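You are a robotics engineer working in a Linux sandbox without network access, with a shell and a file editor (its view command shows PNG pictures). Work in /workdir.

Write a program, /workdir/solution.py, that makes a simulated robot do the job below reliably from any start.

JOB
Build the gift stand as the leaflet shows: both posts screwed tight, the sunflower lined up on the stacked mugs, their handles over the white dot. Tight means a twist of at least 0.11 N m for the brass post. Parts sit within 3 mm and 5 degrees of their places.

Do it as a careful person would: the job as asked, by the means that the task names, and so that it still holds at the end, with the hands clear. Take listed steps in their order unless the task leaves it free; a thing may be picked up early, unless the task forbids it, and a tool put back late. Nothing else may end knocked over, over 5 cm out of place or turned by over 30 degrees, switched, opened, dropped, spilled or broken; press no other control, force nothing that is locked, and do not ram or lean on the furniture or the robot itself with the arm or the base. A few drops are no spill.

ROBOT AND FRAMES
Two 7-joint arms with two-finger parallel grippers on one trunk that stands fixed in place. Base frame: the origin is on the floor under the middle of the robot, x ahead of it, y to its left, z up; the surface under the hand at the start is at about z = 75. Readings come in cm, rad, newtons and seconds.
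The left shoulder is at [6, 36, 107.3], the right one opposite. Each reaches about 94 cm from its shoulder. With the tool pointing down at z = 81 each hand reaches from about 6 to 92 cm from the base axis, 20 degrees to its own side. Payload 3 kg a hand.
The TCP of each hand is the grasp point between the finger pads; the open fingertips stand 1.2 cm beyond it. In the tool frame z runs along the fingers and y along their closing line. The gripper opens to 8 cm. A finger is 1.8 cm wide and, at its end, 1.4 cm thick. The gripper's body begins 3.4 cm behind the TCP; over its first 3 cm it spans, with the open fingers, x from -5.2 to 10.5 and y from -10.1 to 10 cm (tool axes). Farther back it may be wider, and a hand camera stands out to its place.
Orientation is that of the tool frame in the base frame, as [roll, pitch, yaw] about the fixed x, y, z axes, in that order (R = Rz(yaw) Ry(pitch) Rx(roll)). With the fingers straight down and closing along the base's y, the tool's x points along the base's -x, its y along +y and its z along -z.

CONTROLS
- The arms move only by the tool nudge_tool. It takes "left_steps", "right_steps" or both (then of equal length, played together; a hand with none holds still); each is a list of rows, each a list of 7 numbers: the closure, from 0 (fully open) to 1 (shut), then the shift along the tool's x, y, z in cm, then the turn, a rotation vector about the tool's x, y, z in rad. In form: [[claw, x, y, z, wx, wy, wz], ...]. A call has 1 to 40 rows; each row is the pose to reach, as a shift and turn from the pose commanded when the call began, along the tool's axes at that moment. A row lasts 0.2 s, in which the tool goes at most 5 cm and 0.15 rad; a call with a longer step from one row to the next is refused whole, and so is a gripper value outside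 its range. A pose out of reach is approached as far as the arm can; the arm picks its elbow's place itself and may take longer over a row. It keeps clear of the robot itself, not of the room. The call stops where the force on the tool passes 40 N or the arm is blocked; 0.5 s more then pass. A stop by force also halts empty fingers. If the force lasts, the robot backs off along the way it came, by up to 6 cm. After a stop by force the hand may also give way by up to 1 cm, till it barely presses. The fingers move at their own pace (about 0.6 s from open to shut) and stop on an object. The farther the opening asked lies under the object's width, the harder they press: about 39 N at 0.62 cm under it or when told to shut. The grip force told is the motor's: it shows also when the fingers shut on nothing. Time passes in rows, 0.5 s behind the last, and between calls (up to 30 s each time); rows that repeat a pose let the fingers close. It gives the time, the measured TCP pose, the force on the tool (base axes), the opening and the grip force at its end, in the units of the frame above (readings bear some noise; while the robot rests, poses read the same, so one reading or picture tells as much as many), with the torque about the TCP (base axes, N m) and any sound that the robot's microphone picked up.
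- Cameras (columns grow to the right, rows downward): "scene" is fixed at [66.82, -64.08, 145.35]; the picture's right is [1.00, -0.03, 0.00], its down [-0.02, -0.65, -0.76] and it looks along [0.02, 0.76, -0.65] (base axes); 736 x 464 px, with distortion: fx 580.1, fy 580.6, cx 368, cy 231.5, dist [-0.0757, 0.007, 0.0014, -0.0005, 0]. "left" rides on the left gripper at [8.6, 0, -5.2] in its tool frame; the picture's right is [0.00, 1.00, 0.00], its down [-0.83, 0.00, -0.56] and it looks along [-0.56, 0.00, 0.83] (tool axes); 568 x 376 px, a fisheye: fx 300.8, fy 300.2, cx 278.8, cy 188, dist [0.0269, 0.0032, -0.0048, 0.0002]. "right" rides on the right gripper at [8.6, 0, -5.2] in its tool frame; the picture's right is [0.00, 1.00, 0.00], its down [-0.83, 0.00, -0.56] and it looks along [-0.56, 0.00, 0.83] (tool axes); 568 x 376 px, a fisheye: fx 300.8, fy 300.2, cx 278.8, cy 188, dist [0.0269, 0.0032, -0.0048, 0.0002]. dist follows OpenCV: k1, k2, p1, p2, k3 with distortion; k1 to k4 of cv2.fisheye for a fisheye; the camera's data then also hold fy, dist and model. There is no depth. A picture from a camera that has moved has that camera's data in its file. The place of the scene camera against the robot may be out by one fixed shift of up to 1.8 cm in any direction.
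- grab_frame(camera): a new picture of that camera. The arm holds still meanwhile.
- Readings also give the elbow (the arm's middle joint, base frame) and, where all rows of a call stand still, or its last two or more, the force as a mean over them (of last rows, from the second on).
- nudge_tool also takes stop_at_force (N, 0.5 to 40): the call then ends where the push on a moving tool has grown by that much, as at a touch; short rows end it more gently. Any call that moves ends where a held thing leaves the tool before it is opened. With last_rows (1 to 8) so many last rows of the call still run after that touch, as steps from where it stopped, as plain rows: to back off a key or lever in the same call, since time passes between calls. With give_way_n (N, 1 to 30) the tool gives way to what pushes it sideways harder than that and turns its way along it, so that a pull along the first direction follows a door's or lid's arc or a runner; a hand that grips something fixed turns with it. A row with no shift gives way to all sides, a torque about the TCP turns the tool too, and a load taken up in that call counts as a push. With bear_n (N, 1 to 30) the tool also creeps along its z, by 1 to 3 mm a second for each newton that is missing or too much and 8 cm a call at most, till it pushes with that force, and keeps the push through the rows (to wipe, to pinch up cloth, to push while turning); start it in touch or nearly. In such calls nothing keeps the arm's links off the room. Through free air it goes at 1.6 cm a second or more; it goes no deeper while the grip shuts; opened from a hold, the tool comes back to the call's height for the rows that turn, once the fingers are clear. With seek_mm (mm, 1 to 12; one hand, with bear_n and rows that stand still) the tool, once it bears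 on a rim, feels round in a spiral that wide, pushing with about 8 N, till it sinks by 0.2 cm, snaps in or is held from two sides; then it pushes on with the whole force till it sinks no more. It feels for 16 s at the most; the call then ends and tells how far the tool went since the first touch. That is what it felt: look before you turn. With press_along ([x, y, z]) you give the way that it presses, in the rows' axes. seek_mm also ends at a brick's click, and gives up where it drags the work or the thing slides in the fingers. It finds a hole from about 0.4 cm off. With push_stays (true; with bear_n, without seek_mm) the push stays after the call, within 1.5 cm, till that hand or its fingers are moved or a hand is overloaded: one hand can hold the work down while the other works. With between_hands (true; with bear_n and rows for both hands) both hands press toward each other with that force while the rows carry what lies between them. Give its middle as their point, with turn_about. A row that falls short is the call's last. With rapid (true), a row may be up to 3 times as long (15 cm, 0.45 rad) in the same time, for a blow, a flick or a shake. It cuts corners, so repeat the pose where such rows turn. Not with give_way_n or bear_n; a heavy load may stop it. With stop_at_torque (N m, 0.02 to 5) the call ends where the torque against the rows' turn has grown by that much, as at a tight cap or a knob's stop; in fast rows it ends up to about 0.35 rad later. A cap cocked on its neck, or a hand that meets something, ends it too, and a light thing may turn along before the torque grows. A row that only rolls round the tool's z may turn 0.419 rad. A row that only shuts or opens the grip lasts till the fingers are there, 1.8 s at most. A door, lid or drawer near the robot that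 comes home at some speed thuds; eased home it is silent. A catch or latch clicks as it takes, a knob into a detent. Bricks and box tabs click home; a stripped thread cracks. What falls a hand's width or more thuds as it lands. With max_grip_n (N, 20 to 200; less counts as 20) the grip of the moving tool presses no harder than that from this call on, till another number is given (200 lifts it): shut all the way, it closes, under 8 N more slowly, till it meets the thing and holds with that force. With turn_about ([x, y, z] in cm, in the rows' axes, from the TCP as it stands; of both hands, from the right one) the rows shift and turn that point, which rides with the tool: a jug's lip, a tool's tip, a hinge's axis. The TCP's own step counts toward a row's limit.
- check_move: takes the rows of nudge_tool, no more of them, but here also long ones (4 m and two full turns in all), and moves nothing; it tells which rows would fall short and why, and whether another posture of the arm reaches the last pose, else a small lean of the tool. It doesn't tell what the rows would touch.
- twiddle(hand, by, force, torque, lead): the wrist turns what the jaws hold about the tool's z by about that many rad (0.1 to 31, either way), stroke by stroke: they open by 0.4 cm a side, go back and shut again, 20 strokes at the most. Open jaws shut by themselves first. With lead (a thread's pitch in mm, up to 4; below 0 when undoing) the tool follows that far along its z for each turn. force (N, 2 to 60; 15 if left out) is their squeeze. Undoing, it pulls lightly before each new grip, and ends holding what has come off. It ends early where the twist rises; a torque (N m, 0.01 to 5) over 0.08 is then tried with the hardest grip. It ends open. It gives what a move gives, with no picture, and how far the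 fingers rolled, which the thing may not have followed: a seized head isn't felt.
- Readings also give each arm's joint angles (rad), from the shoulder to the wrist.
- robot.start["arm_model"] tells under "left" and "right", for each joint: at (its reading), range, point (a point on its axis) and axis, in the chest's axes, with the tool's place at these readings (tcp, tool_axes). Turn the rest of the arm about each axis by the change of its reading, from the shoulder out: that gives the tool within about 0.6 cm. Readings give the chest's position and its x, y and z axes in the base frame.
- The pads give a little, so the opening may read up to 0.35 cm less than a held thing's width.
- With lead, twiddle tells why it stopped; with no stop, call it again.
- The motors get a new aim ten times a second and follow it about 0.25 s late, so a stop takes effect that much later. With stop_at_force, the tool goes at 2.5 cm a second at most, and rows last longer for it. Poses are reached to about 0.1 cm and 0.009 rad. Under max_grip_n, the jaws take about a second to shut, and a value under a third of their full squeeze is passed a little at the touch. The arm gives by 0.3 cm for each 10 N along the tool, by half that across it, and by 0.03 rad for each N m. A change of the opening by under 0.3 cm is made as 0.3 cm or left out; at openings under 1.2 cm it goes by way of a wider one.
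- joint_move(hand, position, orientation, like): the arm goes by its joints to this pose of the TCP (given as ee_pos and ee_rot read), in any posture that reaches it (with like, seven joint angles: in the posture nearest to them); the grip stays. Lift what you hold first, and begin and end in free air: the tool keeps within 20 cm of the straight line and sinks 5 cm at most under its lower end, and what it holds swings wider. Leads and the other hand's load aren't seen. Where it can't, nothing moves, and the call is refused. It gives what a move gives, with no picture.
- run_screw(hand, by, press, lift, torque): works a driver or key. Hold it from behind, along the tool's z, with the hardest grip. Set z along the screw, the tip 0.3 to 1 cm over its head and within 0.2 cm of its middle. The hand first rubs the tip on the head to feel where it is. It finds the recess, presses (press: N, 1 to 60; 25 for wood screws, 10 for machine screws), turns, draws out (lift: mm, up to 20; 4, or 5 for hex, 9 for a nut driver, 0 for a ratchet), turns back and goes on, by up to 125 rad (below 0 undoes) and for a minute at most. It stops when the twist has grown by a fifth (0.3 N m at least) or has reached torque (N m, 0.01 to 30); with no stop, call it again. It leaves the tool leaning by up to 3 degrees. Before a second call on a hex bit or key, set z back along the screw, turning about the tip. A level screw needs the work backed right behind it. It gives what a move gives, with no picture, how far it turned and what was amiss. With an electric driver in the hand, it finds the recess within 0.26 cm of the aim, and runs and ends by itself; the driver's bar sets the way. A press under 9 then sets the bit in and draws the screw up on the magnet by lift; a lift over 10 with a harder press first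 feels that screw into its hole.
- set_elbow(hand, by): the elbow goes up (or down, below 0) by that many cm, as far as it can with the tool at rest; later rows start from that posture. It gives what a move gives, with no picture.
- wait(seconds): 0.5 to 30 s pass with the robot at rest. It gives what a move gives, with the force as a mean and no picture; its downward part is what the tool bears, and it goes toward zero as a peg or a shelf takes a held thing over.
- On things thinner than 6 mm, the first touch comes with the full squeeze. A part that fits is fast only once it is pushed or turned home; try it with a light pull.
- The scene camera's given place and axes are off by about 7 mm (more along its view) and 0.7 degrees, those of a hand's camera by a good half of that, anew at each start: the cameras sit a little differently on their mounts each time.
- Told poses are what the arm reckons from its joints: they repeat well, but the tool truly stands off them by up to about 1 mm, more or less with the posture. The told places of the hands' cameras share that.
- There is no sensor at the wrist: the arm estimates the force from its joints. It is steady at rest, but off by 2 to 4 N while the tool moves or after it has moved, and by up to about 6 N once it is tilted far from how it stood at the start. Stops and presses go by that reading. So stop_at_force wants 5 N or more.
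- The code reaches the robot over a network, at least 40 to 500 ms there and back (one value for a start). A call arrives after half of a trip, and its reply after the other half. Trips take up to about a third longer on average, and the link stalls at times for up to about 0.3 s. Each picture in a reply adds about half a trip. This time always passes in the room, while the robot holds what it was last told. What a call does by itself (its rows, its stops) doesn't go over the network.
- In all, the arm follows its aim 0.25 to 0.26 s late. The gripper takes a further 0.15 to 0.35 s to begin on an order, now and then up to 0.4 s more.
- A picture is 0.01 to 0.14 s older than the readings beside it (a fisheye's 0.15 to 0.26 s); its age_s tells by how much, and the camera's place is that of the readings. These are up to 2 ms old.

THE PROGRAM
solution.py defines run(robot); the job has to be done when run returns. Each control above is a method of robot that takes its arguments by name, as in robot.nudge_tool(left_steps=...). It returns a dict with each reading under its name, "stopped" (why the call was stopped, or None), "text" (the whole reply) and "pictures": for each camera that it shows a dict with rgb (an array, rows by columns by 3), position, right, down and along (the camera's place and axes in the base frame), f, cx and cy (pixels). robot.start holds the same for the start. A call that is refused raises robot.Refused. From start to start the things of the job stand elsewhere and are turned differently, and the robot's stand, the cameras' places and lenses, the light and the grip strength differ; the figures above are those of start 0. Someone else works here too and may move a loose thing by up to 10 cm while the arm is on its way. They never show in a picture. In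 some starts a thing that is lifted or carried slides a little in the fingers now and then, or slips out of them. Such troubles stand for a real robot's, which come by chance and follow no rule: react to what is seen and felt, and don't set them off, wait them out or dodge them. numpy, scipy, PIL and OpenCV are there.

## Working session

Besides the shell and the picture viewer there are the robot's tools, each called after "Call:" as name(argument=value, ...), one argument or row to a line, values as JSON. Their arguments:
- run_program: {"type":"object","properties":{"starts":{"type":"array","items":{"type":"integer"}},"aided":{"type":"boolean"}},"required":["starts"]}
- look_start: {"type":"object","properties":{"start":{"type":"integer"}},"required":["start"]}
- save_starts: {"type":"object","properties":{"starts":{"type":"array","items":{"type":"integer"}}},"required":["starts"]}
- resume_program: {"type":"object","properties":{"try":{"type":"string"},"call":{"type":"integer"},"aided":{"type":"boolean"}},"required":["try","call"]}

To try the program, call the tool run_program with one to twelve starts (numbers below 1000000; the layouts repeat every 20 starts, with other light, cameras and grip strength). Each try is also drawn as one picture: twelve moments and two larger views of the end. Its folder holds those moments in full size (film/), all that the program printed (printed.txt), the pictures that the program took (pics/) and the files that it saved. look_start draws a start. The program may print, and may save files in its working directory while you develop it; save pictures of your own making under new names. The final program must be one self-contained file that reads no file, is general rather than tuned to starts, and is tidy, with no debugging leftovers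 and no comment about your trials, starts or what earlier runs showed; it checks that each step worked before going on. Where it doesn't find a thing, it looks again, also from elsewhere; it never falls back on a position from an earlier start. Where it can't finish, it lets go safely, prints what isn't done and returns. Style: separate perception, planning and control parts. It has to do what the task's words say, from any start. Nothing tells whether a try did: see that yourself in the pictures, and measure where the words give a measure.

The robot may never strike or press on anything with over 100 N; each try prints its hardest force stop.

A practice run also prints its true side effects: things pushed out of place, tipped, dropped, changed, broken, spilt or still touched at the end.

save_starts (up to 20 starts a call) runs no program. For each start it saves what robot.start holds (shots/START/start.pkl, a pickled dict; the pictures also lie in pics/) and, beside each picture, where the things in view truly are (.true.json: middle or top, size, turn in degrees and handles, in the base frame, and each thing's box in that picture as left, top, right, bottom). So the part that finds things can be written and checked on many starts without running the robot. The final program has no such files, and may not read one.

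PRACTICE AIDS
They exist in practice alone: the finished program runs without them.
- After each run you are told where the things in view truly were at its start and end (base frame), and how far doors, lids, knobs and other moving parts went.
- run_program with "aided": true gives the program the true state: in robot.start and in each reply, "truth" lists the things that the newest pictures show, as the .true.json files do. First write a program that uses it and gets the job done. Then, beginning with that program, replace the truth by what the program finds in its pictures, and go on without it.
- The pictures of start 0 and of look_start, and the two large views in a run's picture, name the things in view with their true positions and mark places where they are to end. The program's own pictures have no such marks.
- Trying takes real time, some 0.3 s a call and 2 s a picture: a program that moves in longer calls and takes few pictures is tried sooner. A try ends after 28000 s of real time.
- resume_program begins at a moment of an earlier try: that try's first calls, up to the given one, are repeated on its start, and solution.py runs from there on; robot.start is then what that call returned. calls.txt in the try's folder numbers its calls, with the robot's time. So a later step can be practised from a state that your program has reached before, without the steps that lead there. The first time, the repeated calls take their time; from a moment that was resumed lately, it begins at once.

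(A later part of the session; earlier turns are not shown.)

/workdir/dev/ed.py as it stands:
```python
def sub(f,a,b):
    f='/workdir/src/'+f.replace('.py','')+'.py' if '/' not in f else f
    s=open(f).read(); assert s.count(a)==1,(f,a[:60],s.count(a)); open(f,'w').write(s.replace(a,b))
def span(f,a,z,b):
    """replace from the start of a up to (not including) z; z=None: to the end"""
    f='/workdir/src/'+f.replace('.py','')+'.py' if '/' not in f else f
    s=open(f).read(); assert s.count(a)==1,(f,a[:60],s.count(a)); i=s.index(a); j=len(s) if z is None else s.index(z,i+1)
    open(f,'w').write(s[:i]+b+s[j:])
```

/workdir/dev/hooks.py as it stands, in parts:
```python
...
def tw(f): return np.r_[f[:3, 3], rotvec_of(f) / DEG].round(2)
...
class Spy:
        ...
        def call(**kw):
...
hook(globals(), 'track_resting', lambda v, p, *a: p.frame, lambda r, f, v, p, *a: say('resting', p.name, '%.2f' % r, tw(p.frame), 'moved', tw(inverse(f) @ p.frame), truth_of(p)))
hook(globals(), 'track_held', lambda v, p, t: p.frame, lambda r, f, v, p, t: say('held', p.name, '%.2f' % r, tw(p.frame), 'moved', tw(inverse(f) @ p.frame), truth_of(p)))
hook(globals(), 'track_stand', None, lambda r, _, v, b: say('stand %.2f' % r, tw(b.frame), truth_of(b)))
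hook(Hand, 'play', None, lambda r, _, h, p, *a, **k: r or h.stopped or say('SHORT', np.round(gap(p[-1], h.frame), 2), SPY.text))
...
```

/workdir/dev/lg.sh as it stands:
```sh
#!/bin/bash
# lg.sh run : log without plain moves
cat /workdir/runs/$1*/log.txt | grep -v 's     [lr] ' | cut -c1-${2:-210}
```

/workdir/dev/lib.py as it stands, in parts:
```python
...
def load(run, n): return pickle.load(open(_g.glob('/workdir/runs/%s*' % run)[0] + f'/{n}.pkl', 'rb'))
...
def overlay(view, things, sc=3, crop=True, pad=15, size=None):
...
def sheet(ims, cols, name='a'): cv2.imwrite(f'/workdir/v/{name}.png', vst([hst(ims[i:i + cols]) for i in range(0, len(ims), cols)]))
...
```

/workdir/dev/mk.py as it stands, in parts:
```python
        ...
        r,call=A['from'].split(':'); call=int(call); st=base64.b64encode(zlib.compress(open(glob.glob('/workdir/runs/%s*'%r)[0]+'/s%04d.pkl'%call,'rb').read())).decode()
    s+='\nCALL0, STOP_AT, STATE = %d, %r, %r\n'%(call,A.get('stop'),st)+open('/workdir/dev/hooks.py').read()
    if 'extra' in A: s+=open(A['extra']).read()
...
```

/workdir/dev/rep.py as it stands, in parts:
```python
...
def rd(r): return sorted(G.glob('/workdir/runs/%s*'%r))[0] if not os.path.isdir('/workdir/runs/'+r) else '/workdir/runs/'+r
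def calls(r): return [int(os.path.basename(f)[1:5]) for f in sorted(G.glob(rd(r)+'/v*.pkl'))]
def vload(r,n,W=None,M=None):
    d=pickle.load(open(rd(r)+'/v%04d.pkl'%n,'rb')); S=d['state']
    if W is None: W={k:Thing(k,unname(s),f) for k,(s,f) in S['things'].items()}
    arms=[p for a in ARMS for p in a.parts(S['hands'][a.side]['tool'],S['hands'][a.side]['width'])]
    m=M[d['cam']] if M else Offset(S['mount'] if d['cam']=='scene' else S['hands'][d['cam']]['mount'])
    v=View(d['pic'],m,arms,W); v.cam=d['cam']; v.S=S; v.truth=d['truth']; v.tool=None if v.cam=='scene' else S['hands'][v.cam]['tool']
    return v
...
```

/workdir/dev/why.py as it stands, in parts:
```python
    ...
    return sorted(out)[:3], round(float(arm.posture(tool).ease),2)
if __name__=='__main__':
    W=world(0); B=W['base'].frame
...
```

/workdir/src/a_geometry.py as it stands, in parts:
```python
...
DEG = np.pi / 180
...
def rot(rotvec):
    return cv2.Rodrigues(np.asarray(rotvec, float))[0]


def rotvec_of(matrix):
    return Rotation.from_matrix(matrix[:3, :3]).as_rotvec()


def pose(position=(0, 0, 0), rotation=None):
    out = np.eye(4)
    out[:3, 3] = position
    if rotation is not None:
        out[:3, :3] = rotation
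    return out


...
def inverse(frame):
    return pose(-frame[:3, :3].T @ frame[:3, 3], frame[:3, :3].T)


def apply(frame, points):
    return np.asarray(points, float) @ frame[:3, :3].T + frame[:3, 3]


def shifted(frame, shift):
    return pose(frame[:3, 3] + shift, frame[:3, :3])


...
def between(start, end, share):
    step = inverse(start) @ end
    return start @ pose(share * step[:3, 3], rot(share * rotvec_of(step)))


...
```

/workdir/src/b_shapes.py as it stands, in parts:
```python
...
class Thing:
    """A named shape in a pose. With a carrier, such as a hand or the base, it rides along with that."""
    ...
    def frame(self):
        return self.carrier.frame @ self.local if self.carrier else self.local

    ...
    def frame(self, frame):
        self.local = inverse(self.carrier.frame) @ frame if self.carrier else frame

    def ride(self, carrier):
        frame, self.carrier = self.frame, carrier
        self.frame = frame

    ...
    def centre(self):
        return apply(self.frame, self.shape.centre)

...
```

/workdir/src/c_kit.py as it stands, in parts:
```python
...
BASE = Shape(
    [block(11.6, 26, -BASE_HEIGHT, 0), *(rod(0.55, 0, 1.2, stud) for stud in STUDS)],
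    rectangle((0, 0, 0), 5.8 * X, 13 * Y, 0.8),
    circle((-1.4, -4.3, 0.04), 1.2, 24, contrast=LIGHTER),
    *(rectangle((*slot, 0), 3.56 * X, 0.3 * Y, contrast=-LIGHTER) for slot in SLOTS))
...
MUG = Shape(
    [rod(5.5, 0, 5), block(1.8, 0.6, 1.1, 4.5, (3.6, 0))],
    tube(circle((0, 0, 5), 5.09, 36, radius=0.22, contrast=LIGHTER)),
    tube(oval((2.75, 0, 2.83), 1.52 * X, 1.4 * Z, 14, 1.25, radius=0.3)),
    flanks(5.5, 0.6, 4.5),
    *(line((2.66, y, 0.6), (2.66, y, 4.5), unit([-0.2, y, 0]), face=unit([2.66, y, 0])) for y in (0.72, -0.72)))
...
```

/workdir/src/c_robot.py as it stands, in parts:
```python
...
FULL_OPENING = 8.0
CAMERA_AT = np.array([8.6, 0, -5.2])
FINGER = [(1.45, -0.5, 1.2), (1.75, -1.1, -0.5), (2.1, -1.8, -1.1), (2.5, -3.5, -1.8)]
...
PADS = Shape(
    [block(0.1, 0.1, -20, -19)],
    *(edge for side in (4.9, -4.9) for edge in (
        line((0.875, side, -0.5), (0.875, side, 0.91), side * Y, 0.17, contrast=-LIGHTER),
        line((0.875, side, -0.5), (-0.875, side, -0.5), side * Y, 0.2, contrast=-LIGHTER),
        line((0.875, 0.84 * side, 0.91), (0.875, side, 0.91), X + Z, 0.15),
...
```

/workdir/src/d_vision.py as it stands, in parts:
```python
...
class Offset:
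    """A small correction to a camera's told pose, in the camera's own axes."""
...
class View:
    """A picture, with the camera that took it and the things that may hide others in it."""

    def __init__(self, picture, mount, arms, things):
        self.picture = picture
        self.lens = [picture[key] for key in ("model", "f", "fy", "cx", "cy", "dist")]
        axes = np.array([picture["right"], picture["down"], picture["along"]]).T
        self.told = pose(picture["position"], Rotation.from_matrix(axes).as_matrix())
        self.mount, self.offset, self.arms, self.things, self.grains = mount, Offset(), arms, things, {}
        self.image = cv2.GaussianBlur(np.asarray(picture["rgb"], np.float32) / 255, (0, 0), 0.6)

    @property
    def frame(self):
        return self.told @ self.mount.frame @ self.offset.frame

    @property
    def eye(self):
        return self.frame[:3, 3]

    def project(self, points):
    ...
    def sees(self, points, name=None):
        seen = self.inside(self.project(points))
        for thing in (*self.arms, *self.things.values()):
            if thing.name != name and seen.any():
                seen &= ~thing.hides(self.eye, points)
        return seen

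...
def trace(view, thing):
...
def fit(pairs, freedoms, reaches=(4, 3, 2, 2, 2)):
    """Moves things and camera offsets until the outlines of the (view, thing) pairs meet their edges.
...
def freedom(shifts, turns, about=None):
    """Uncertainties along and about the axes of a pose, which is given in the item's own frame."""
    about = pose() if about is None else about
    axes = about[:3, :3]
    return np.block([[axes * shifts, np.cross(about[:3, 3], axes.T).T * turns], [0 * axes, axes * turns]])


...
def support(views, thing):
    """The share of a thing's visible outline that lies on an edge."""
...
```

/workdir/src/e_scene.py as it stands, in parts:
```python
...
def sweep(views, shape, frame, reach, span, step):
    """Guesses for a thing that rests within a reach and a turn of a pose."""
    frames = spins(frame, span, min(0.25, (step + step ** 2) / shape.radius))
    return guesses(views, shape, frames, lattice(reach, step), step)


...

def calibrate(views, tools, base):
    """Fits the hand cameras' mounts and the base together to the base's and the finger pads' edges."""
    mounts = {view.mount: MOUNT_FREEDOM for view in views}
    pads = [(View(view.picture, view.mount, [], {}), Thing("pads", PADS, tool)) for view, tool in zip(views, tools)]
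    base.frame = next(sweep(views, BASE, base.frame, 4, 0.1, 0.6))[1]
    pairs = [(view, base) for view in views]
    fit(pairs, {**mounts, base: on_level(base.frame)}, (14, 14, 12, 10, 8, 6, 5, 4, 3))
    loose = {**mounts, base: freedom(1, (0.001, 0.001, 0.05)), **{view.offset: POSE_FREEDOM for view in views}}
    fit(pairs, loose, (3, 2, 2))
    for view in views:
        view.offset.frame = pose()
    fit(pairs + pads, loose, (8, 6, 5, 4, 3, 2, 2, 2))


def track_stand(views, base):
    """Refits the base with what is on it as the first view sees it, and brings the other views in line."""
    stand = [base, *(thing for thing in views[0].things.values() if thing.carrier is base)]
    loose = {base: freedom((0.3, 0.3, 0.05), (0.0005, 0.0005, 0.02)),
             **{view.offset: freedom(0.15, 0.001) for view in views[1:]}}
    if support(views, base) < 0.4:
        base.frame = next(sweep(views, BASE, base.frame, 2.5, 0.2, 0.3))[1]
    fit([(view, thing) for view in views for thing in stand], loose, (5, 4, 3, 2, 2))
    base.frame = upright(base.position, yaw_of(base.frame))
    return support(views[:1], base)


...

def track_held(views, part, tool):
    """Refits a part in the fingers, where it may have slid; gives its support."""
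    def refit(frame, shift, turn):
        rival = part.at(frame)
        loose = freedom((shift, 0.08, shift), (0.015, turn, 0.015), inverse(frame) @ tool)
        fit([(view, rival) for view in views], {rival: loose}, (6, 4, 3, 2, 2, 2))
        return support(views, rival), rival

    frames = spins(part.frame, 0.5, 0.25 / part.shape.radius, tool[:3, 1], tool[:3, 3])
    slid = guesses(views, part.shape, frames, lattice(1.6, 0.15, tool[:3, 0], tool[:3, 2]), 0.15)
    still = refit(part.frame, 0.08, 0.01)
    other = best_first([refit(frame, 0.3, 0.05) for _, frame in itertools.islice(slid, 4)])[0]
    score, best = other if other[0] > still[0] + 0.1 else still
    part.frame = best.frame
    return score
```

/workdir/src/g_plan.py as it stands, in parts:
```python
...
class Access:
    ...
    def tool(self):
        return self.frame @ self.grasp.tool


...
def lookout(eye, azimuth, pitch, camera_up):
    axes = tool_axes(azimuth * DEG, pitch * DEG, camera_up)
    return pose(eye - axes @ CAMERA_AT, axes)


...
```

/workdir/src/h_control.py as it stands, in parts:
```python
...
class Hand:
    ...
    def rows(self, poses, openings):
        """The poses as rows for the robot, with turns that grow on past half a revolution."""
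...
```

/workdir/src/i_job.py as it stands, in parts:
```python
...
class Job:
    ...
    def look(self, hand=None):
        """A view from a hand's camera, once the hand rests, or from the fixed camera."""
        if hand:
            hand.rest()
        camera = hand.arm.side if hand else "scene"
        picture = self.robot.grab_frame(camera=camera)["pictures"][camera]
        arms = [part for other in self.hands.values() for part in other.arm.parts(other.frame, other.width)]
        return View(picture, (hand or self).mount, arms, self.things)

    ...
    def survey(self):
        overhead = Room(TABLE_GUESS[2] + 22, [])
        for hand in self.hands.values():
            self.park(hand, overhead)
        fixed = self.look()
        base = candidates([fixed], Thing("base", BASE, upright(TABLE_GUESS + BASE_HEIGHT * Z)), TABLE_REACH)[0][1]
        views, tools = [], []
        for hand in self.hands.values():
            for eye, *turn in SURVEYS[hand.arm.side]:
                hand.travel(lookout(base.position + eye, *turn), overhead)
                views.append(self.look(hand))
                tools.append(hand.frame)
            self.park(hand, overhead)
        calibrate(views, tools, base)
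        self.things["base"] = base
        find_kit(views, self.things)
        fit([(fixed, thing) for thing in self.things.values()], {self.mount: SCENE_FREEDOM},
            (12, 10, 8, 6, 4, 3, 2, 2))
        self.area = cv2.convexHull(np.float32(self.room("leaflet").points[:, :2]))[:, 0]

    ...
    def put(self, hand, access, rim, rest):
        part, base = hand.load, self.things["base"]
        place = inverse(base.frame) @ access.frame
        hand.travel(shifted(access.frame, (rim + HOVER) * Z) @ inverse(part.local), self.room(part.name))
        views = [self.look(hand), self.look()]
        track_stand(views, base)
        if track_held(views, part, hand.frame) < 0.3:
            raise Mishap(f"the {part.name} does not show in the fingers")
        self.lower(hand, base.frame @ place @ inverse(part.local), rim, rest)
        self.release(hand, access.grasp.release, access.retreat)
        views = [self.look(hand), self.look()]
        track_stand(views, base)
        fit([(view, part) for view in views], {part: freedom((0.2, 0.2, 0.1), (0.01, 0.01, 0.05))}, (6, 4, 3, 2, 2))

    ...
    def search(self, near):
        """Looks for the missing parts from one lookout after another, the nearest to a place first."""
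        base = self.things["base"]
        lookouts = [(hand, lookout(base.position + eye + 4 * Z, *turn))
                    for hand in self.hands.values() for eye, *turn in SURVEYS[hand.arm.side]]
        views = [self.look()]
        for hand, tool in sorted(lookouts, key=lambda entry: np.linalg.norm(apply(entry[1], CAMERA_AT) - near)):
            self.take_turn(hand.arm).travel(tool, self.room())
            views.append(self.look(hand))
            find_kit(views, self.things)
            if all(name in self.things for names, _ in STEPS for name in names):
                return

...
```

```bash
cd /workdir && cat > dev/putv.py <<'E'
# putv.py run call [call...] : redo the look over the seat (hand view at call, scene view at the next) and draw the result
from rep import *
def pair(r,n):
    cs=calls(r); i=cs.index(min(cs,key=lambda c:abs(c-n))); v=vload(r,cs[i]); W=v.things
    vs=[v]+([vload(r,cs[i+1],W)] if i+1<len(cs) and cs[i+1]==cs[i]+1 else [])
    for k in v.S['riding']: W[k].ride(W['base'])
    ld=v.S['hands'][v.cam]['load']
    return vs,W,(W[ld[0]] if ld else None)
if __name__=='__main__':
  ims=[]
  for a in sys.argv[2:]:
    vs,W,p=pair(sys.argv[1],int(a)); B=W['base']; b0=B.frame
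    s=track_stand(vs,B); print(a,'stand %.2f'%s,tw(B.frame),tw(inverse(b0)@B.frame)[:3],end=' ')
    if p: f=p.frame; s=track_held(vs,p,vs[0].tool); print(p.name,'%.2f'%s,tw(p.frame),tw(inverse(f)@p.frame),end='')
    print()
    for v in vs: ims.append(overlay(v,[t for t in W.values() if t is p or t is B or t.carrier is B],crop='all' if v.cam=='scene' else False,size=(568,376)))
  sheet(ims,4 if len(ims)>6 else 2 if len(ims)<5 else 3)
E
./py dev/putv.py 022_start0 230 255; dev/lg.sh 022_start0 | grep mounts;  dev/lg.sh 021_start0 | grep mounts; dev/lg.sh 016 | grep mounts
```

```text
230 stand 0.84 [81.96  3.48 76.95  0.    0.    0.74] [ 0.03 -0.02 -0.1 ] coaster 1 0.75 [80.38 -4.06 78.06  0.14  0.22  0.73] [-0.07  0.02 -0.05 -0.09  0.35 -0.01]
255 stand 0.23 [81.9   3.54 77.04  0.    0.    0.99] [-0.05  0.07  0.1 ] coaster 4 0.72 [80.51 -7.41 78.01 -1.15 -0.85  0.29] [ 0.01 -0.15  0.08 -1.14 -0.76 -0.18]
#41 67s mounts [-0.26 -0.17  0.21 -0.63 -0.19 -0.5 ] [-0.47  0.01 -0.12 -0.1  -0.05  0.12] [-0.11 -0.16  1.51 -0.08 -0.   -0.36]
#41 68s mounts [-0.24 -0.15  0.22 -0.62 -0.21 -0.51] [-0.47 -0.   -0.12 -0.11 -0.06  0.12] [-0.11 -0.16  1.51 -0.08 -0.   -0.38]
#41 55s mounts [-0.21 -0.18  0.2  -0.63 -0.23 -0.53] [-0.48  0.   -0.11 -0.11 -0.03  0.1 ] [-0.12 -0.16  1.51 -0.08  0.   -0.4 ]
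```

View /workdir/v/a.png

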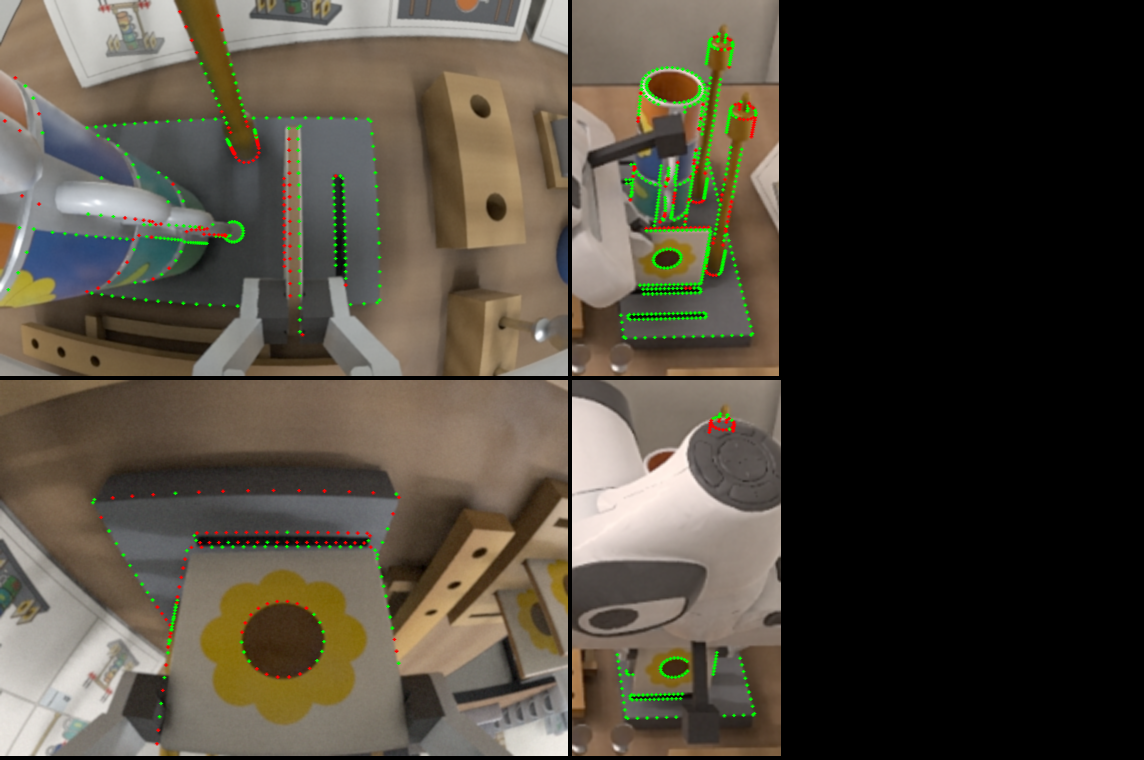

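```bash
cd /workdir && cat > /tmp/a.py <<'E'
from rep import *
ims=[]
for r in ('022_start0','022_start2'):
  cs=calls(r); S=pickle.load(open(rd(r)+'/s0041.pkl','rb'))
  M={k:Offset(S['hands'][k]['mount']) for k in ('left','right')}
  for n in (cs[1],cs[5]):
    v=vload(r,n,{},M); v.arms=[]
    im=overlay(v,[Thing('p',PADS,v.tool)],crop=False,sc=3)
    ims.append(np.hstack([im[780:1100,300:650],im[780:1100,1030:1380]]))
sheet(ims,2)
E
./py /tmp/a.py; cat dev/data.py
```

```text
from lib import *
import os,copy
RUNS={'006':0,'013':0,'014_start1/':5,'014_start7/':10,'014_start10/':0,'014_start15/':0,'014_start16/':0,'014_start19/':0}
def rdir(r): return _g.glob('/workdir/runs/%s*'%r.rstrip('/') if not r.endswith('/') else '/workdir/runs/'+r)[0]
import glob as _g
def raw(r):
    return {os.path.basename(f)[:-4]:pickle.load(open(f,'rb')) for f in sorted(_g.glob(rdir(r)+'/[lr]*.pkl'))}
def tool_of(v):
    a=np.arctan2(.56,.83); a=0.5970
    return v.told@inverse(pose((8.6,0,-5.2),np.array([[0,1,0],[-np.cos(a),0,-np.sin(a)],[-np.sin(a),0,np.cos(a)]]).T))
def calibrated(r,verbose=False):
    D=raw(r); M={'l':Offset(),'r':Offset()}
    V={n:View(d,M[n[0]]) for n,d in D.items()}
    base=Thing('base',BASE,upright((81.9,3.5+RUNS[r],77)))
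    use=[n for n in V if len(trace(V[n],base).points)>150 and n not in ('l9','l10','l11','l14') and not (r=='006' and n in('r0','r1'))]
    fit([(V[n],base) for n in use],{M['l']:spread(.4,.8,.01,.01),M['r']:spread(.4,.8,.01,.01)},(14,14,12,10,8,6,5,4,3))
    use=[n for n in use if support([V[n]],base)>0.4]
    sp={M['l']:spread(.4,.8,.01,.01),M['r']:spread(.4,.8,.01,.01),base:spread(1,1,.001,.05)}
    sp.update({V[n].offset:spread(.06,.06,.001,.001) for n in use})
    pairs=[(V[n],base) for n in use]
    fit(pairs,sp,(3,2,2))
    for n in use:
        v=copy.copy(V[n]); v.offset=Offset(); pairs.append((v,Thing('p',PADS,tool_of(v))))
        V[n].offset.frame=pose()
    fit(pairs,sp,(8,6,5,4,3,2,2,2))
    if verbose:
        print(r,'base',tw(base.frame),'L',tw(M['l'].frame),'R',tw(M['r'].frame),[(n,round(float(support([V[n]],base)),1)) for n in use if support([V[n]],base)<.8],len(use))
    truth={}
    for d in D.values():
        for t in d['truth'] or []: truth[(t['name'],tuple(np.round(t['centre'])))]=t
    return V,base,list(truth.values()),use
if __name__=='__main__':
    for r in RUNS: calibrated(r,True)
def quick(r):
    D=raw(r); cal,b=pickle.load(open('/workdir/dev/cal.pkl','rb'))[r]; M={'l':Offset(),'r':Offset()}; V={}; W={}
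    for n,d in D.items():
        V[n]=View(d,M[n[0]],[],W); V[n].arms=[Thing('hand',hand_shape(8),tool_of(V[n]))]; M[n[0]].frame,V[n].offset.frame=cal[n]
    truth={}
    for d in D.values():
        for t in d['truth'] or []: truth[(t['name'],tuple(np.round(t['centre'])))]=t
    return V,Thing('base',BASE,b),list(truth.values())
```

View /workdir/v/a.png

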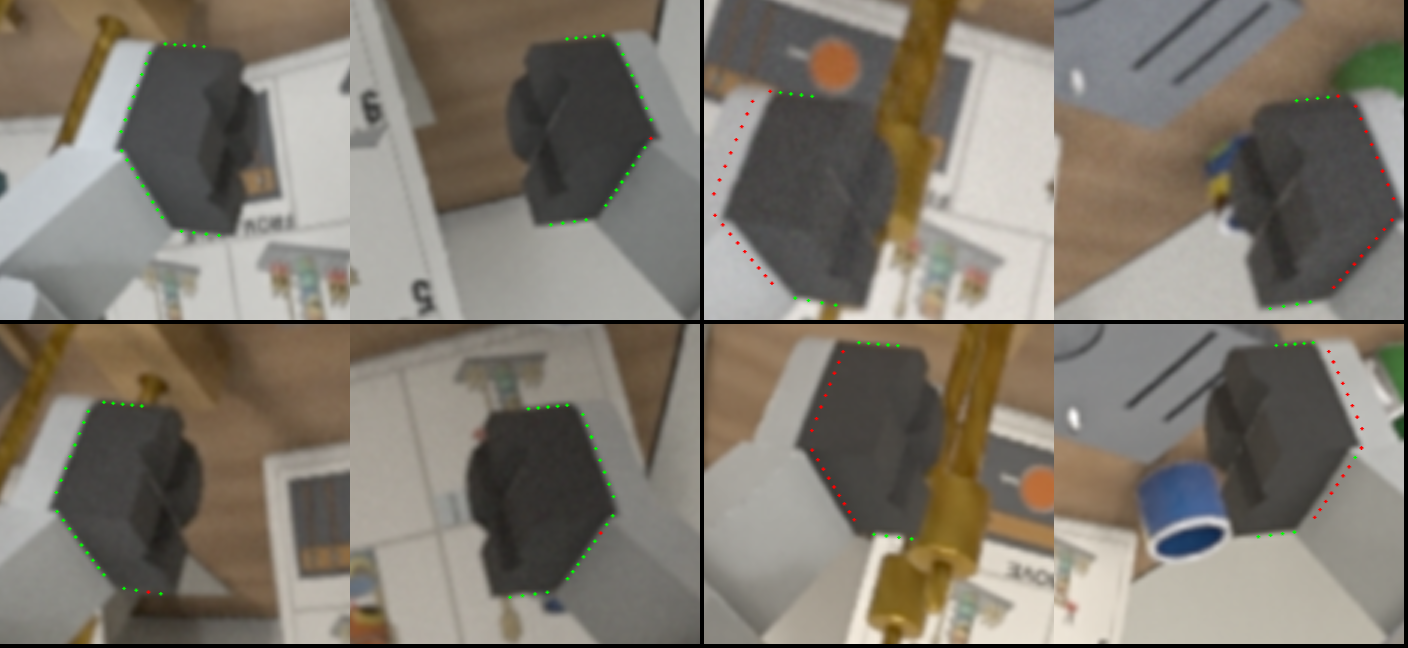

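```bash
cd /workdir && cat > dev/calv.py <<'E'
from rep import *
def survey_views(r):
    cs=calls(r)[:9]; M={k:Offset() for k in ('left','right','scene')}; W={}
    vs=[vload(r,n,W,M) for n in cs]
    return vs[0],vs[1:],M,W
if __name__=='__main__':
  for r in sys.argv[1:]:
    fixed,vs,M,W=survey_views(r)
    S=pickle.load(open(sorted(G.glob(rd(r)+'/s0*.pkl'))[0],'rb'))
    base=Thing('base',BASE,shifted(S['things']['base'][1],[.5,.5,0]))
    calibrate(vs,[v.tool for v in vs],base)
    print(r,tw(base.frame),tw(M['left'].frame),tw(M['right'].frame))
    print('  base',np.array([support([v],base) for v in vs]),'pads',np.array([support([View(v.picture,v.mount,[],{})],Thing('p',PADS,v.tool)) for v in vs]))
    print('  offs',np.array([np.linalg.norm(v.offset.frame[:3,3]) for v in vs]), 'cam in tool',[ (inverse(v.tool)@v.told)[:3,3].round(2).tolist() for v in vs[3:6]])
E
./py dev/calv.py 022_start0 022_start2 021_start2
```

```text
022_start0 [81.91  3.58 77.01  0.02  0.02  0.04] [-0.47  0.01 -0.12 -0.1  -0.05  0.12] [-0.11 -0.16  1.51 -0.08 -0.   -0.36]
  base [1.   1.   1.   1.   0.99 0.97 1.   1.  ] pads [0.97 0.86 1.   0.5  0.31 0.29 0.79 0.69]
  offs [0.07 0.08 0.04 0.02 0.05 0.04 0.06 0.03] cam in tool [[8.65, -0.03, -5.2], [8.62, 0.05, -5.24], [8.61, 0.03, -5.25]]
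022_start2 [81.91  3.43 76.91 -0.1   0.01  0.06] [ 0.14 -0.33  0.3  -0.06  0.14 -0.11] [-0.31  0.27  0.14 -0.46 -0.38 -0.22]
  base [0.98 1.   1.   1.   0.99 0.99 1.   1.  ] pads [0.97 0.71 0.95 0.81 0.36 0.69 0.83 0.98]
  offs [0.03 0.03 0.05 0.06 0.08 0.03 0.05 0.03] cam in tool [[8.64, 0.02, -5.22], [8.7, -0.05, -5.24], [8.71, 0.04, -5.27]]
021_start2 [81.91  3.42 76.92 -0.08 -0.01  0.05] [ 0.15 -0.34  0.31 -0.07  0.14 -0.09] [-0.29  0.22  0.11 -0.49 -0.4  -0.21]
  base [0.98 0.99 1.   1.   1.   0.99 1.   1.  ] pads [0.97 0.88 0.81 0.94 0.63 0.38 0.52 1.  ]
  offs [0.02 0.02 0.05 0.05 0.07 0.03 0.05 0.03] cam in tool [[8.64, -0.0, -5.25], [8.69, -0.03, -5.29], [8.69, 0.05, -5.27]]
```

```bash
cd /workdir && cat > /tmp/a.py <<'E'
from rep import *
r='022_start0'; rows={'left':[],'right':[]}
for n in calls(r):
    d=pickle.load(open(rd(r)+'/v%04d.pkl'%n,'rb'))
    if d['cam']=='scene': continue
    v=vload(r,n,{}); rel=inverse(v.tool)@v.told
    rows[v.cam].append(np.r_[rel[:3,3],rotvec_of(rel)/DEG])
    if n<14: print({k:(np.array(x).tolist() if k!='rgb' else 0) for k,x in d['pic'].items() if k in('position','right','along','age_s')}, v.tool[:3,3])
for k,a in rows.items(): a=np.array(a); print(k,len(a),a.mean(0).round(3).tolist(),a.std(0).round(3).tolist())
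print(np.array(rows['right']))
E
./py /tmp/a.py; grep -n "" runs/022_start0/calls.txt | sed -n 26,34p | cut -c1-200
```

```text
{'position': [62.55, 12.56, 106.01], 'right': [0.2609, 0.9654, 0.0016], 'along': [0.5422, -0.1451, -0.8276], 'age_s': 0.222} [ 70.88  10.31 100.8 ]
{'position': [76.6, 22.57, 107.01], 'right': [0.9668, -0.2556, -0.0044], 'along': [-0.1471, -0.5421, -0.8273], 'age_s': 0.248} [ 74.33  14.21 101.79]
left 26 [8.64, 0.003, -5.207, -26.79, -26.794, 87.104] [0.02, 0.018, 0.018, 0.069, 0.062, 0.031]
right 12 [8.629, -0.023, -5.249, -26.776, -26.833, 87.092] [0.044, 0.04, 0.016, 0.071, 0.052, 0.049]
[[  8.62   0.05  -5.24 -26.87 -26.8   87.05]
 [  8.61   0.03  -5.25 -26.86 -26.83  87.06]
 [  8.65  -0.06  -5.26 -26.71 -26.83  87.12]
 [  8.62  -0.07  -5.25 -26.69 -26.83  87.13]
 [  8.7   -0.05  -5.23 -26.72 -26.71  87.19]
 [  8.68  -0.02  -5.23 -26.79 -26.85  87.12]
 [  8.68  -0.04  -5.25 -26.69 -26.86  87.09]
 [  8.63  -0.03  -5.29 -26.7  -26.9   87.05]
 [  8.6   -0.07  -5.26 -26.78 -26.81  87.12]
 [  8.64  -0.05  -5.25 -26.77 -26.8   87.13]
 [  8.59   0.01  -5.23 -26.9  -26.92  86.99]
 [  8.53   0.03  -5.24 -26.83 -26.87  87.07]]
26:26 45.3 s wait
27:27 45.4 s grab_frame
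28:28 45.8 s check_move
29:29 49.5 s nudge_tool
30:30 50.9 s wait
31:31 51.0 s grab_frame
32:32 51.5 s check_move
33:33 56.5 s nudge_tool
34:34 58.0 s wait
```

```bash
cd /workdir && cat > /tmp/a.py <<'E'
from rep import *
for r in ('022_start0','022_start2'):
  rows={'left':[],'right':[]}
  for n in calls(r):
    v=vload(r,n,{})
    if v.cam=='scene': continue
    aim=v.S['hands'][v.cam]['aim']; aim=between(v.tool,aim,1/0.7)
    rows[v.cam].append((aim,v.tool,v.told))
  for k,a in rows.items():
    rel=np.array([inverse(t)@c for _,t,c in a]); m=pose(rel[:,:3,3].mean(0),rot(np.mean([rotvec_of(x) for x in rel],0)))
    A=np.array([tw(inverse(x)@t) for x,t,c in a]); B=np.array([tw(inverse(x)@c@inverse(m)) for x,t,c in a]); C=np.array([tw(inverse(t)@c@inverse(m)) for x,t,c in a])
    print(r,k,len(a),'read-aim',A.std(0).round(3).tolist(),'\n   cam-aim',B.std(0).round(3).tolist(),'\n   cam-read',C.std(0).round(3).tolist(),tw(m))
E
./py /tmp/a.py
```

```text
022_start0 left 26 read-aim [0.039, 0.031, 0.034, 0.121, 0.151, 0.169] 
   cam-aim [0.041, 0.029, 0.039, 0.116, 0.16, 0.167] 
   cam-read [0.022, 0.019, 0.019, 0.055, 0.063, 0.028] [  8.64   0.    -5.21 -26.79 -26.79  87.1 ]
022_start0 right 12 read-aim [0.041, 0.039, 0.039, 0.108, 0.133, 0.116] 
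   cam-aim [0.041, 0.054, 0.047, 0.103, 0.131, 0.119] 
   cam-read [0.048, 0.046, 0.018, 0.049, 0.065, 0.04] [  8.63  -0.02  -5.25 -26.78 -26.83  87.09]
022_start2 left 11 read-aim [0.044, 0.044, 0.043, 0.189, 0.137, 0.161] 
   cam-aim [0.036, 0.046, 0.043, 0.172, 0.153, 0.146] 
   cam-read [0.011, 0.017, 0.015, 0.057, 0.079, 0.05] [  8.65  -0.    -5.21 -26.78 -26.78  87.08]
022_start2 right 12 read-aim [0.03, 0.04, 0.034, 0.082, 0.121, 0.157] 
   cam-aim [0.04, 0.043, 0.042, 0.082, 0.118, 0.162] 
   cam-read [0.027, 0.053, 0.019, 0.073, 0.062, 0.032] [  8.66   0.02  -5.26 -26.81 -26.75  87.07]
```

```bash
cd /workdir && cat > /tmp/a.py <<'E'
from calv import *
CM=pose((8.64,0,-5.22),rot(np.array([-26.79,-26.79,87.09])*DEG))
for r in ('022_start0','022_start2'):
  for mode in (0,1):
    fixed,vs,M,W=survey_views(r)
    def fix(v):
        if mode: v.told=v.tool@CM
        return v
    vs=[fix(v) for v in vs]
    S=pickle.load(open(sorted(G.glob(rd(r)+'/s0*.pkl'))[0],'rb'))
    base=Thing('base',BASE,shifted(S['things']['base'][1],[.5,.5,0]))
    calibrate(vs,[v.tool for v in vs],base)
    print(r,mode,tw(base.frame)[:3],'offs',np.array([np.linalg.norm(v.offset.frame[:3,3]) for v in vs]),'pads',np.array([support([View(v.picture,v.mount,[],{})],Thing('p',PADS,v.tool if not mode else v.told@inverse(CM)@inverse(v.tool)@View(v.picture,v.mount,[],{}).told@inverse(CM))) for v in vs]).mean().round(2))
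    if r.endswith('0'):
        out={'left':[],'right':[]}
        for n in calls(r)[9:]:
            v=vload(r,n,None,M)
            if v.cam=='scene' or n<95: continue
            fix(v); b=v.things['base']
            if len(trace(v,b).points)<40: continue
            fit([(v,b)],{b:freedom((.3,.3,.1),(.0005,.0005,.02))},(8,6,4,3,2,2))
            if support([v],b)>.7 or v.cam=='right': out[v.cam].append(np.r_[n,b.position,support([v],b)])
        print(np.array(out['left']).mean(0),np.array(out['left']).std(0),len(out['left']),out['right'])
E
./py /tmp/a.py
```

```text
022_start0 0 [81.91  3.58 77.01] offs [0.07 0.08 0.04 0.02 0.05 0.04 0.06 0.03] pads 0.68
[163.76  82.05   3.46  77.03   0.97] [43.05  0.06  0.06  0.04  0.04] 17 [array([247.  ,  82.  ,   3.68,  77.03,   0.93]), array([255.  ,  81.94,   3.71,  77.08,   0.95])]
022_start0 1 [81.91  3.52 77.  ] offs [0.06 0.06 0.04 0.02 0.03 0.03 0.07 0.01] pads 0.68
[163.76  82.04   3.44  77.03   0.96] [43.05  0.07  0.05  0.05  0.04] 17 [array([247.  ,  82.03,   3.59,  76.95,   0.94]), array([255.  ,  81.95,   3.6 ,  77.01,   0.97])]
022_start2 0 [81.91  3.43 76.91] offs [0.03 0.03 0.05 0.06 0.08 0.03 0.05 0.03] pads 0.79
022_start2 1 [81.9   3.5  76.89] offs [0.03 0.05 0.04 0.05 0.05 0.04 0.06 0.04] pads 0.73
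```

```bash
cd /workdir && cat > /tmp/a.py <<'E'
from lib import *
import glob
for f in sorted(glob.glob('/workdir/shots/*/start.pkl'))[:20]:
    s=pickle.load(open(f,'rb')); o=[]
    for k in ('left','right'):
        p=s['pictures'][k]; t=pose(s[k+'_ee_pos'],Rotation.from_euler('xyz',s[k+'_ee_rot']).as_matrix())
        c=pose(p['position'],np.array([p['right'],p['down'],p['along']]).T); r=inverse(t)@c
        o.append(np.r_[r[:3,3],r[:3,2],p['f']].round(2).tolist())
    print(f.split('/')[-2],o[0],o[1][:3],s['chest position'] if 'chest position' in s else [k for k in s if 'chest' in k])
E
./py /tmp/a.py
```

```text
0 [8.6, 0.02, -5.21, -0.56, 0.0, 0.83, 300.8] [8.66, 0.07, -5.27] [-0.0, 0.0, 107.3]
1 [8.6, -0.02, -5.23, -0.56, 0.0, 0.83, 300.8] [8.69, 0.06, -5.23] [0.01, -0.01, 107.29]
10 [8.66, -0.02, -5.22, -0.56, 0.0, 0.83, 300.8] [8.66, -0.09, -5.3] [0.01, 0.01, 107.3]
11 [8.65, -0.02, -5.23, -0.56, 0.0, 0.83, 300.8] [8.57, 0.04, -5.26] [-0.01, 0.01, 107.3]
12 [8.66, 0.04, -5.21, -0.56, -0.0, 0.83, 300.8] [8.58, -0.09, -5.27] [0.0, -0.03, 107.32]
13 [8.66, 0.04, -5.21, -0.56, -0.0, 0.83, 300.8] [8.71, -0.03, -5.27] [0.0, -0.01, 107.3]
14 [8.67, 0.03, -5.23, -0.56, -0.0, 0.83, 300.8] [8.68, -0.1, -5.26] [-0.0, -0.0, 107.32]
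15 [8.65, -0.01, -5.21, -0.56, -0.0, 0.83, 300.8] [8.59, -0.08, -5.29] [-0.0, 0.01, 107.31]
16 [8.61, -0.03, -5.22, -0.56, -0.0, 0.83, 300.8] [8.65, 0.05, -5.25] [-0.0, -0.01, 107.3]
17 [8.66, -0.04, -5.24, -0.56, -0.0, 0.83, 300.8] [8.58, -0.05, -5.27] [0.01, -0.01, 107.3]
18 [8.64, 0.01, -5.22, -0.56, 0.0, 0.83, 300.8] [8.72, -0.05, -5.26] [0.01, 0.01, 107.31]
19 [8.65, -0.02, -5.21, -0.56, 0.0, 0.83, 300.8] [8.6, -0.01, -5.24] [0.0, -0.01, 107.28]
2 [8.68, -0.0, -5.2, -0.56, -0.0, 0.83, 300.8] [8.63, -0.09, -5.25] [0.01, -0.01, 107.31]
3 [8.62, 0.03, -5.22, -0.56, -0.0, 0.83, 300.8] [8.72, 0.01, -5.24] [-0.01, 0.01, 107.31]
4 [8.61, 0.0, -5.2, -0.56, 0.0, 0.83, 300.8] [8.63, 0.06, -5.26] [0.02, -0.01, 107.3]
5 [8.64, -0.01, -5.24, -0.56, 0.0, 0.83, 300.8] [8.69, 0.06, -5.23] [0.01, 0.01, 107.3]
6 [8.62, 0.01, -5.23, -0.56, -0.0, 0.83, 300.8] [8.61, 0.09, -5.25] [0.02, 0.01, 107.34]
7 [8.62, -0.0, -5.21, -0.56, -0.0, 0.83, 300.8] [8.6, 0.04, -5.25] [-0.01, 0.01, 107.3]
8 [8.66, -0.04, -5.21, -0.56, -0.0, 0.83, 300.8] [8.64, -0.07, -5.26] [-0.01, 0.0, 107.31]
9 [8.66, 0.0, -5.23, -0.56, 0.0, 0.83, 300.8] [8.73, 0.01, -5.27] [-0.01, 0.0, 107.31]
```

```bash
cd /workdir && cat > /tmp/e.py <<'E'
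from ed import *
sub('c_robot','CAMERA_AT = np.array([8.6, 0, -5.2])','CAMERA = pose((8.64, 0, -5.22), rot(-Y * 34.2 * DEG) @ rot(Z * np.pi / 2))')
sub('g_plan','pose(eye - axes @ CAMERA_AT, axes)','pose(eye - axes @ CAMERA[:3, 3], axes)')
sub('i_job','apply(entry[1], CAMERA_AT)','(entry[1] @ CAMERA)[:3, 3]')
span('d_vision','    """A picture, with the camera','        self.mount, self.offset','''    """A picture, with the camera that took it and the things that may hide others in it.

    A hand's camera is placed by the pose of its tool, which is steadier than the place told with the picture.
    """

    def __init__(self, picture, tool, mount, arms, things):
        self.picture, self.tool = picture, tool
        self.lens = [picture[key] for key in ("model", "f", "fy", "cx", "cy", "dist")]
        axes = Rotation.from_matrix(np.transpose([picture["right"], picture["down"], picture["along"]]))
        self.told = pose(picture["position"], axes.as_matrix()) if tool is None else tool @ CAMERA
''')
sub('e_scene','def calibrate(views, tools, base):','def calibrate(views, base):')
sub('e_scene','[(View(view.picture, view.mount, [], {}), Thing("pads", PADS, tool)) for view, tool in zip(views, tools)]','[(View(view.picture, view.tool, view.mount, [], {}), Thing("pads", PADS, view.tool)) for view in views]')
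sub('e_scene','''    if support(views, base) < 0.4:
        base.frame = next(sweep(views, BASE, base.frame, 2.5, 0.2, 0.3))[1]
    fit([(view, thing) for view in views for thing in stand], loose, (5, 4, 3, 2, 2))
''','''    pairs = [(view, thing) for view in views for thing in stand]
    fit(pairs, loose, (8, 6, 4, 3, 2, 2))
    if support(views, base) < 0.4:
        base.frame = next(sweep(views, BASE, base.frame, 2.5, 0.2, 0.3))[1]
        fit(pairs, loose, (8, 6, 4, 3, 2, 2))
''')
sub('e_scene','''def track_held(views, part, tool):
    """Refits a part in the fingers, where it may have slid; gives its support."""
''','''def track_held(views, part):
    """Refits a part in the fingers of the hand that took the first view, where it may have slid; gives its support."""
    tool = views[0].tool

''')
sub('i_job','return View(picture, (hand or self).mount, arms, self.things)','return View(picture, hand and hand.frame, (hand or self).mount, arms, self.things)')
sub('i_job','''        views, tools = [], []
''','''        views = []
''')
sub('i_job','''                tools.append(hand.frame)
''','')
sub('i_job','calibrate(views, tools, base)','calibrate(views, base)')
sub('i_job','track_held(views, part, hand.frame)','track_held(views, part)')
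sub('/workdir/dev/hooks.py',"lambda v, p, t: p.frame, lambda r, f, v, p, t:","lambda v, p: p.frame, lambda r, f, v, p:")
sub('/workdir/dev/rep.py',"v=View(d['pic'],m,arms,W); v.cam=d['cam']; v.S=S; v.truth=d['truth']; v.tool=None if v.cam=='scene' else S['hands'][v.cam]['tool']","v=View(d['pic'],None if d['cam']=='scene' else S['hands'][d['cam']]['tool'],m,arms,W); v.cam=d['cam']; v.S=S; v.truth=d['truth']")
sub('/workdir/dev/putv.py',"track_held(vs,p,vs[0].tool)","track_held(vs,p)")
sub('/workdir/dev/calv.py',"calibrate(vs,[v.tool for v in vs],base)","calibrate(vs,base)")
sub('/workdir/dev/calv.py',"View(v.picture,v.mount","View(v.picture,v.tool,v.mount")
E
./py /tmp/e.py && ./py dev/calv.py 022_start0 022_start2 | cut -c1-170; cat > /tmp/a.py <<'E'
from calv import *
ims=[]
for r in ('022_start0','022_start2'):
    fixed,vs,M,W=survey_views(r)
    S=pickle.load(open(sorted(G.glob(rd(r)+'/s0*.pkl'))[0],'rb'))
    M['left'].frame=S['hands']['left']['mount']; M['right'].frame=S['hands']['right']['mount']
    m=Thing('blue mug',MUG,S['things']['blue mug'][1]); print(tw(m.frame))
    for v in vs:
        if v.sees(m.centre[None]).all() and len(ims)%4<4: ims.append(overlay(v,[m],crop='all',size=(280,280)))
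    ims+=[np.zeros((280,280,3),np.uint8)]*(-len(ims)%6)
v=vload('021_start0',89); ims.append(overlay(v,[v.things['blue mug']],crop='all',size=(280,280)))
sheet(ims,6)
E
./py /tmp/a.py
```

```text
022_start0 [81.91  3.53 77.01 -0.02  0.02  0.14] [-0.47 -0.01 -0.1  -0.11 -0.04  0.06] [-0.18 -0.18  1.46 -0.13  0.05 -0.48]
  base [1.   1.   1.   1.   0.99 0.97 1.   1.  ] pads [0.99 1.   0.98 0.96 0.88 0.96 0.94 0.92]
  offs [0.05 0.06 0.03 0.01 0.01 0.04 0.07 0.03] cam in tool [[8.64, 0.0, -5.22], [8.64, 0.0, -5.22], [8.64, 0.0, -5.22]]
022_start2 [81.89  3.5  76.92 -0.06  0.03  0.05] [ 0.14 -0.35  0.28 -0.08  0.16 -0.11] [-0.24  0.26  0.1  -0.47 -0.43 -0.18]
  base [0.98 1.   1.   1.   0.99 0.99 1.   1.  ] pads [0.97 0.92 0.99 0.98 0.98 1.   0.94 0.98]
  offs [0.01 0.04 0.03 0.04 0.03 0.03 0.04 0.02] cam in tool [[8.64, -0.0, -5.22], [8.64, 0.0, -5.22], [8.64, 0.0, -5.22]]
[ 88.89  26.24  75.01   0.     0.   127.99]
[ 90.32  21.86  74.91  -0.    -0.   -91.92]
```

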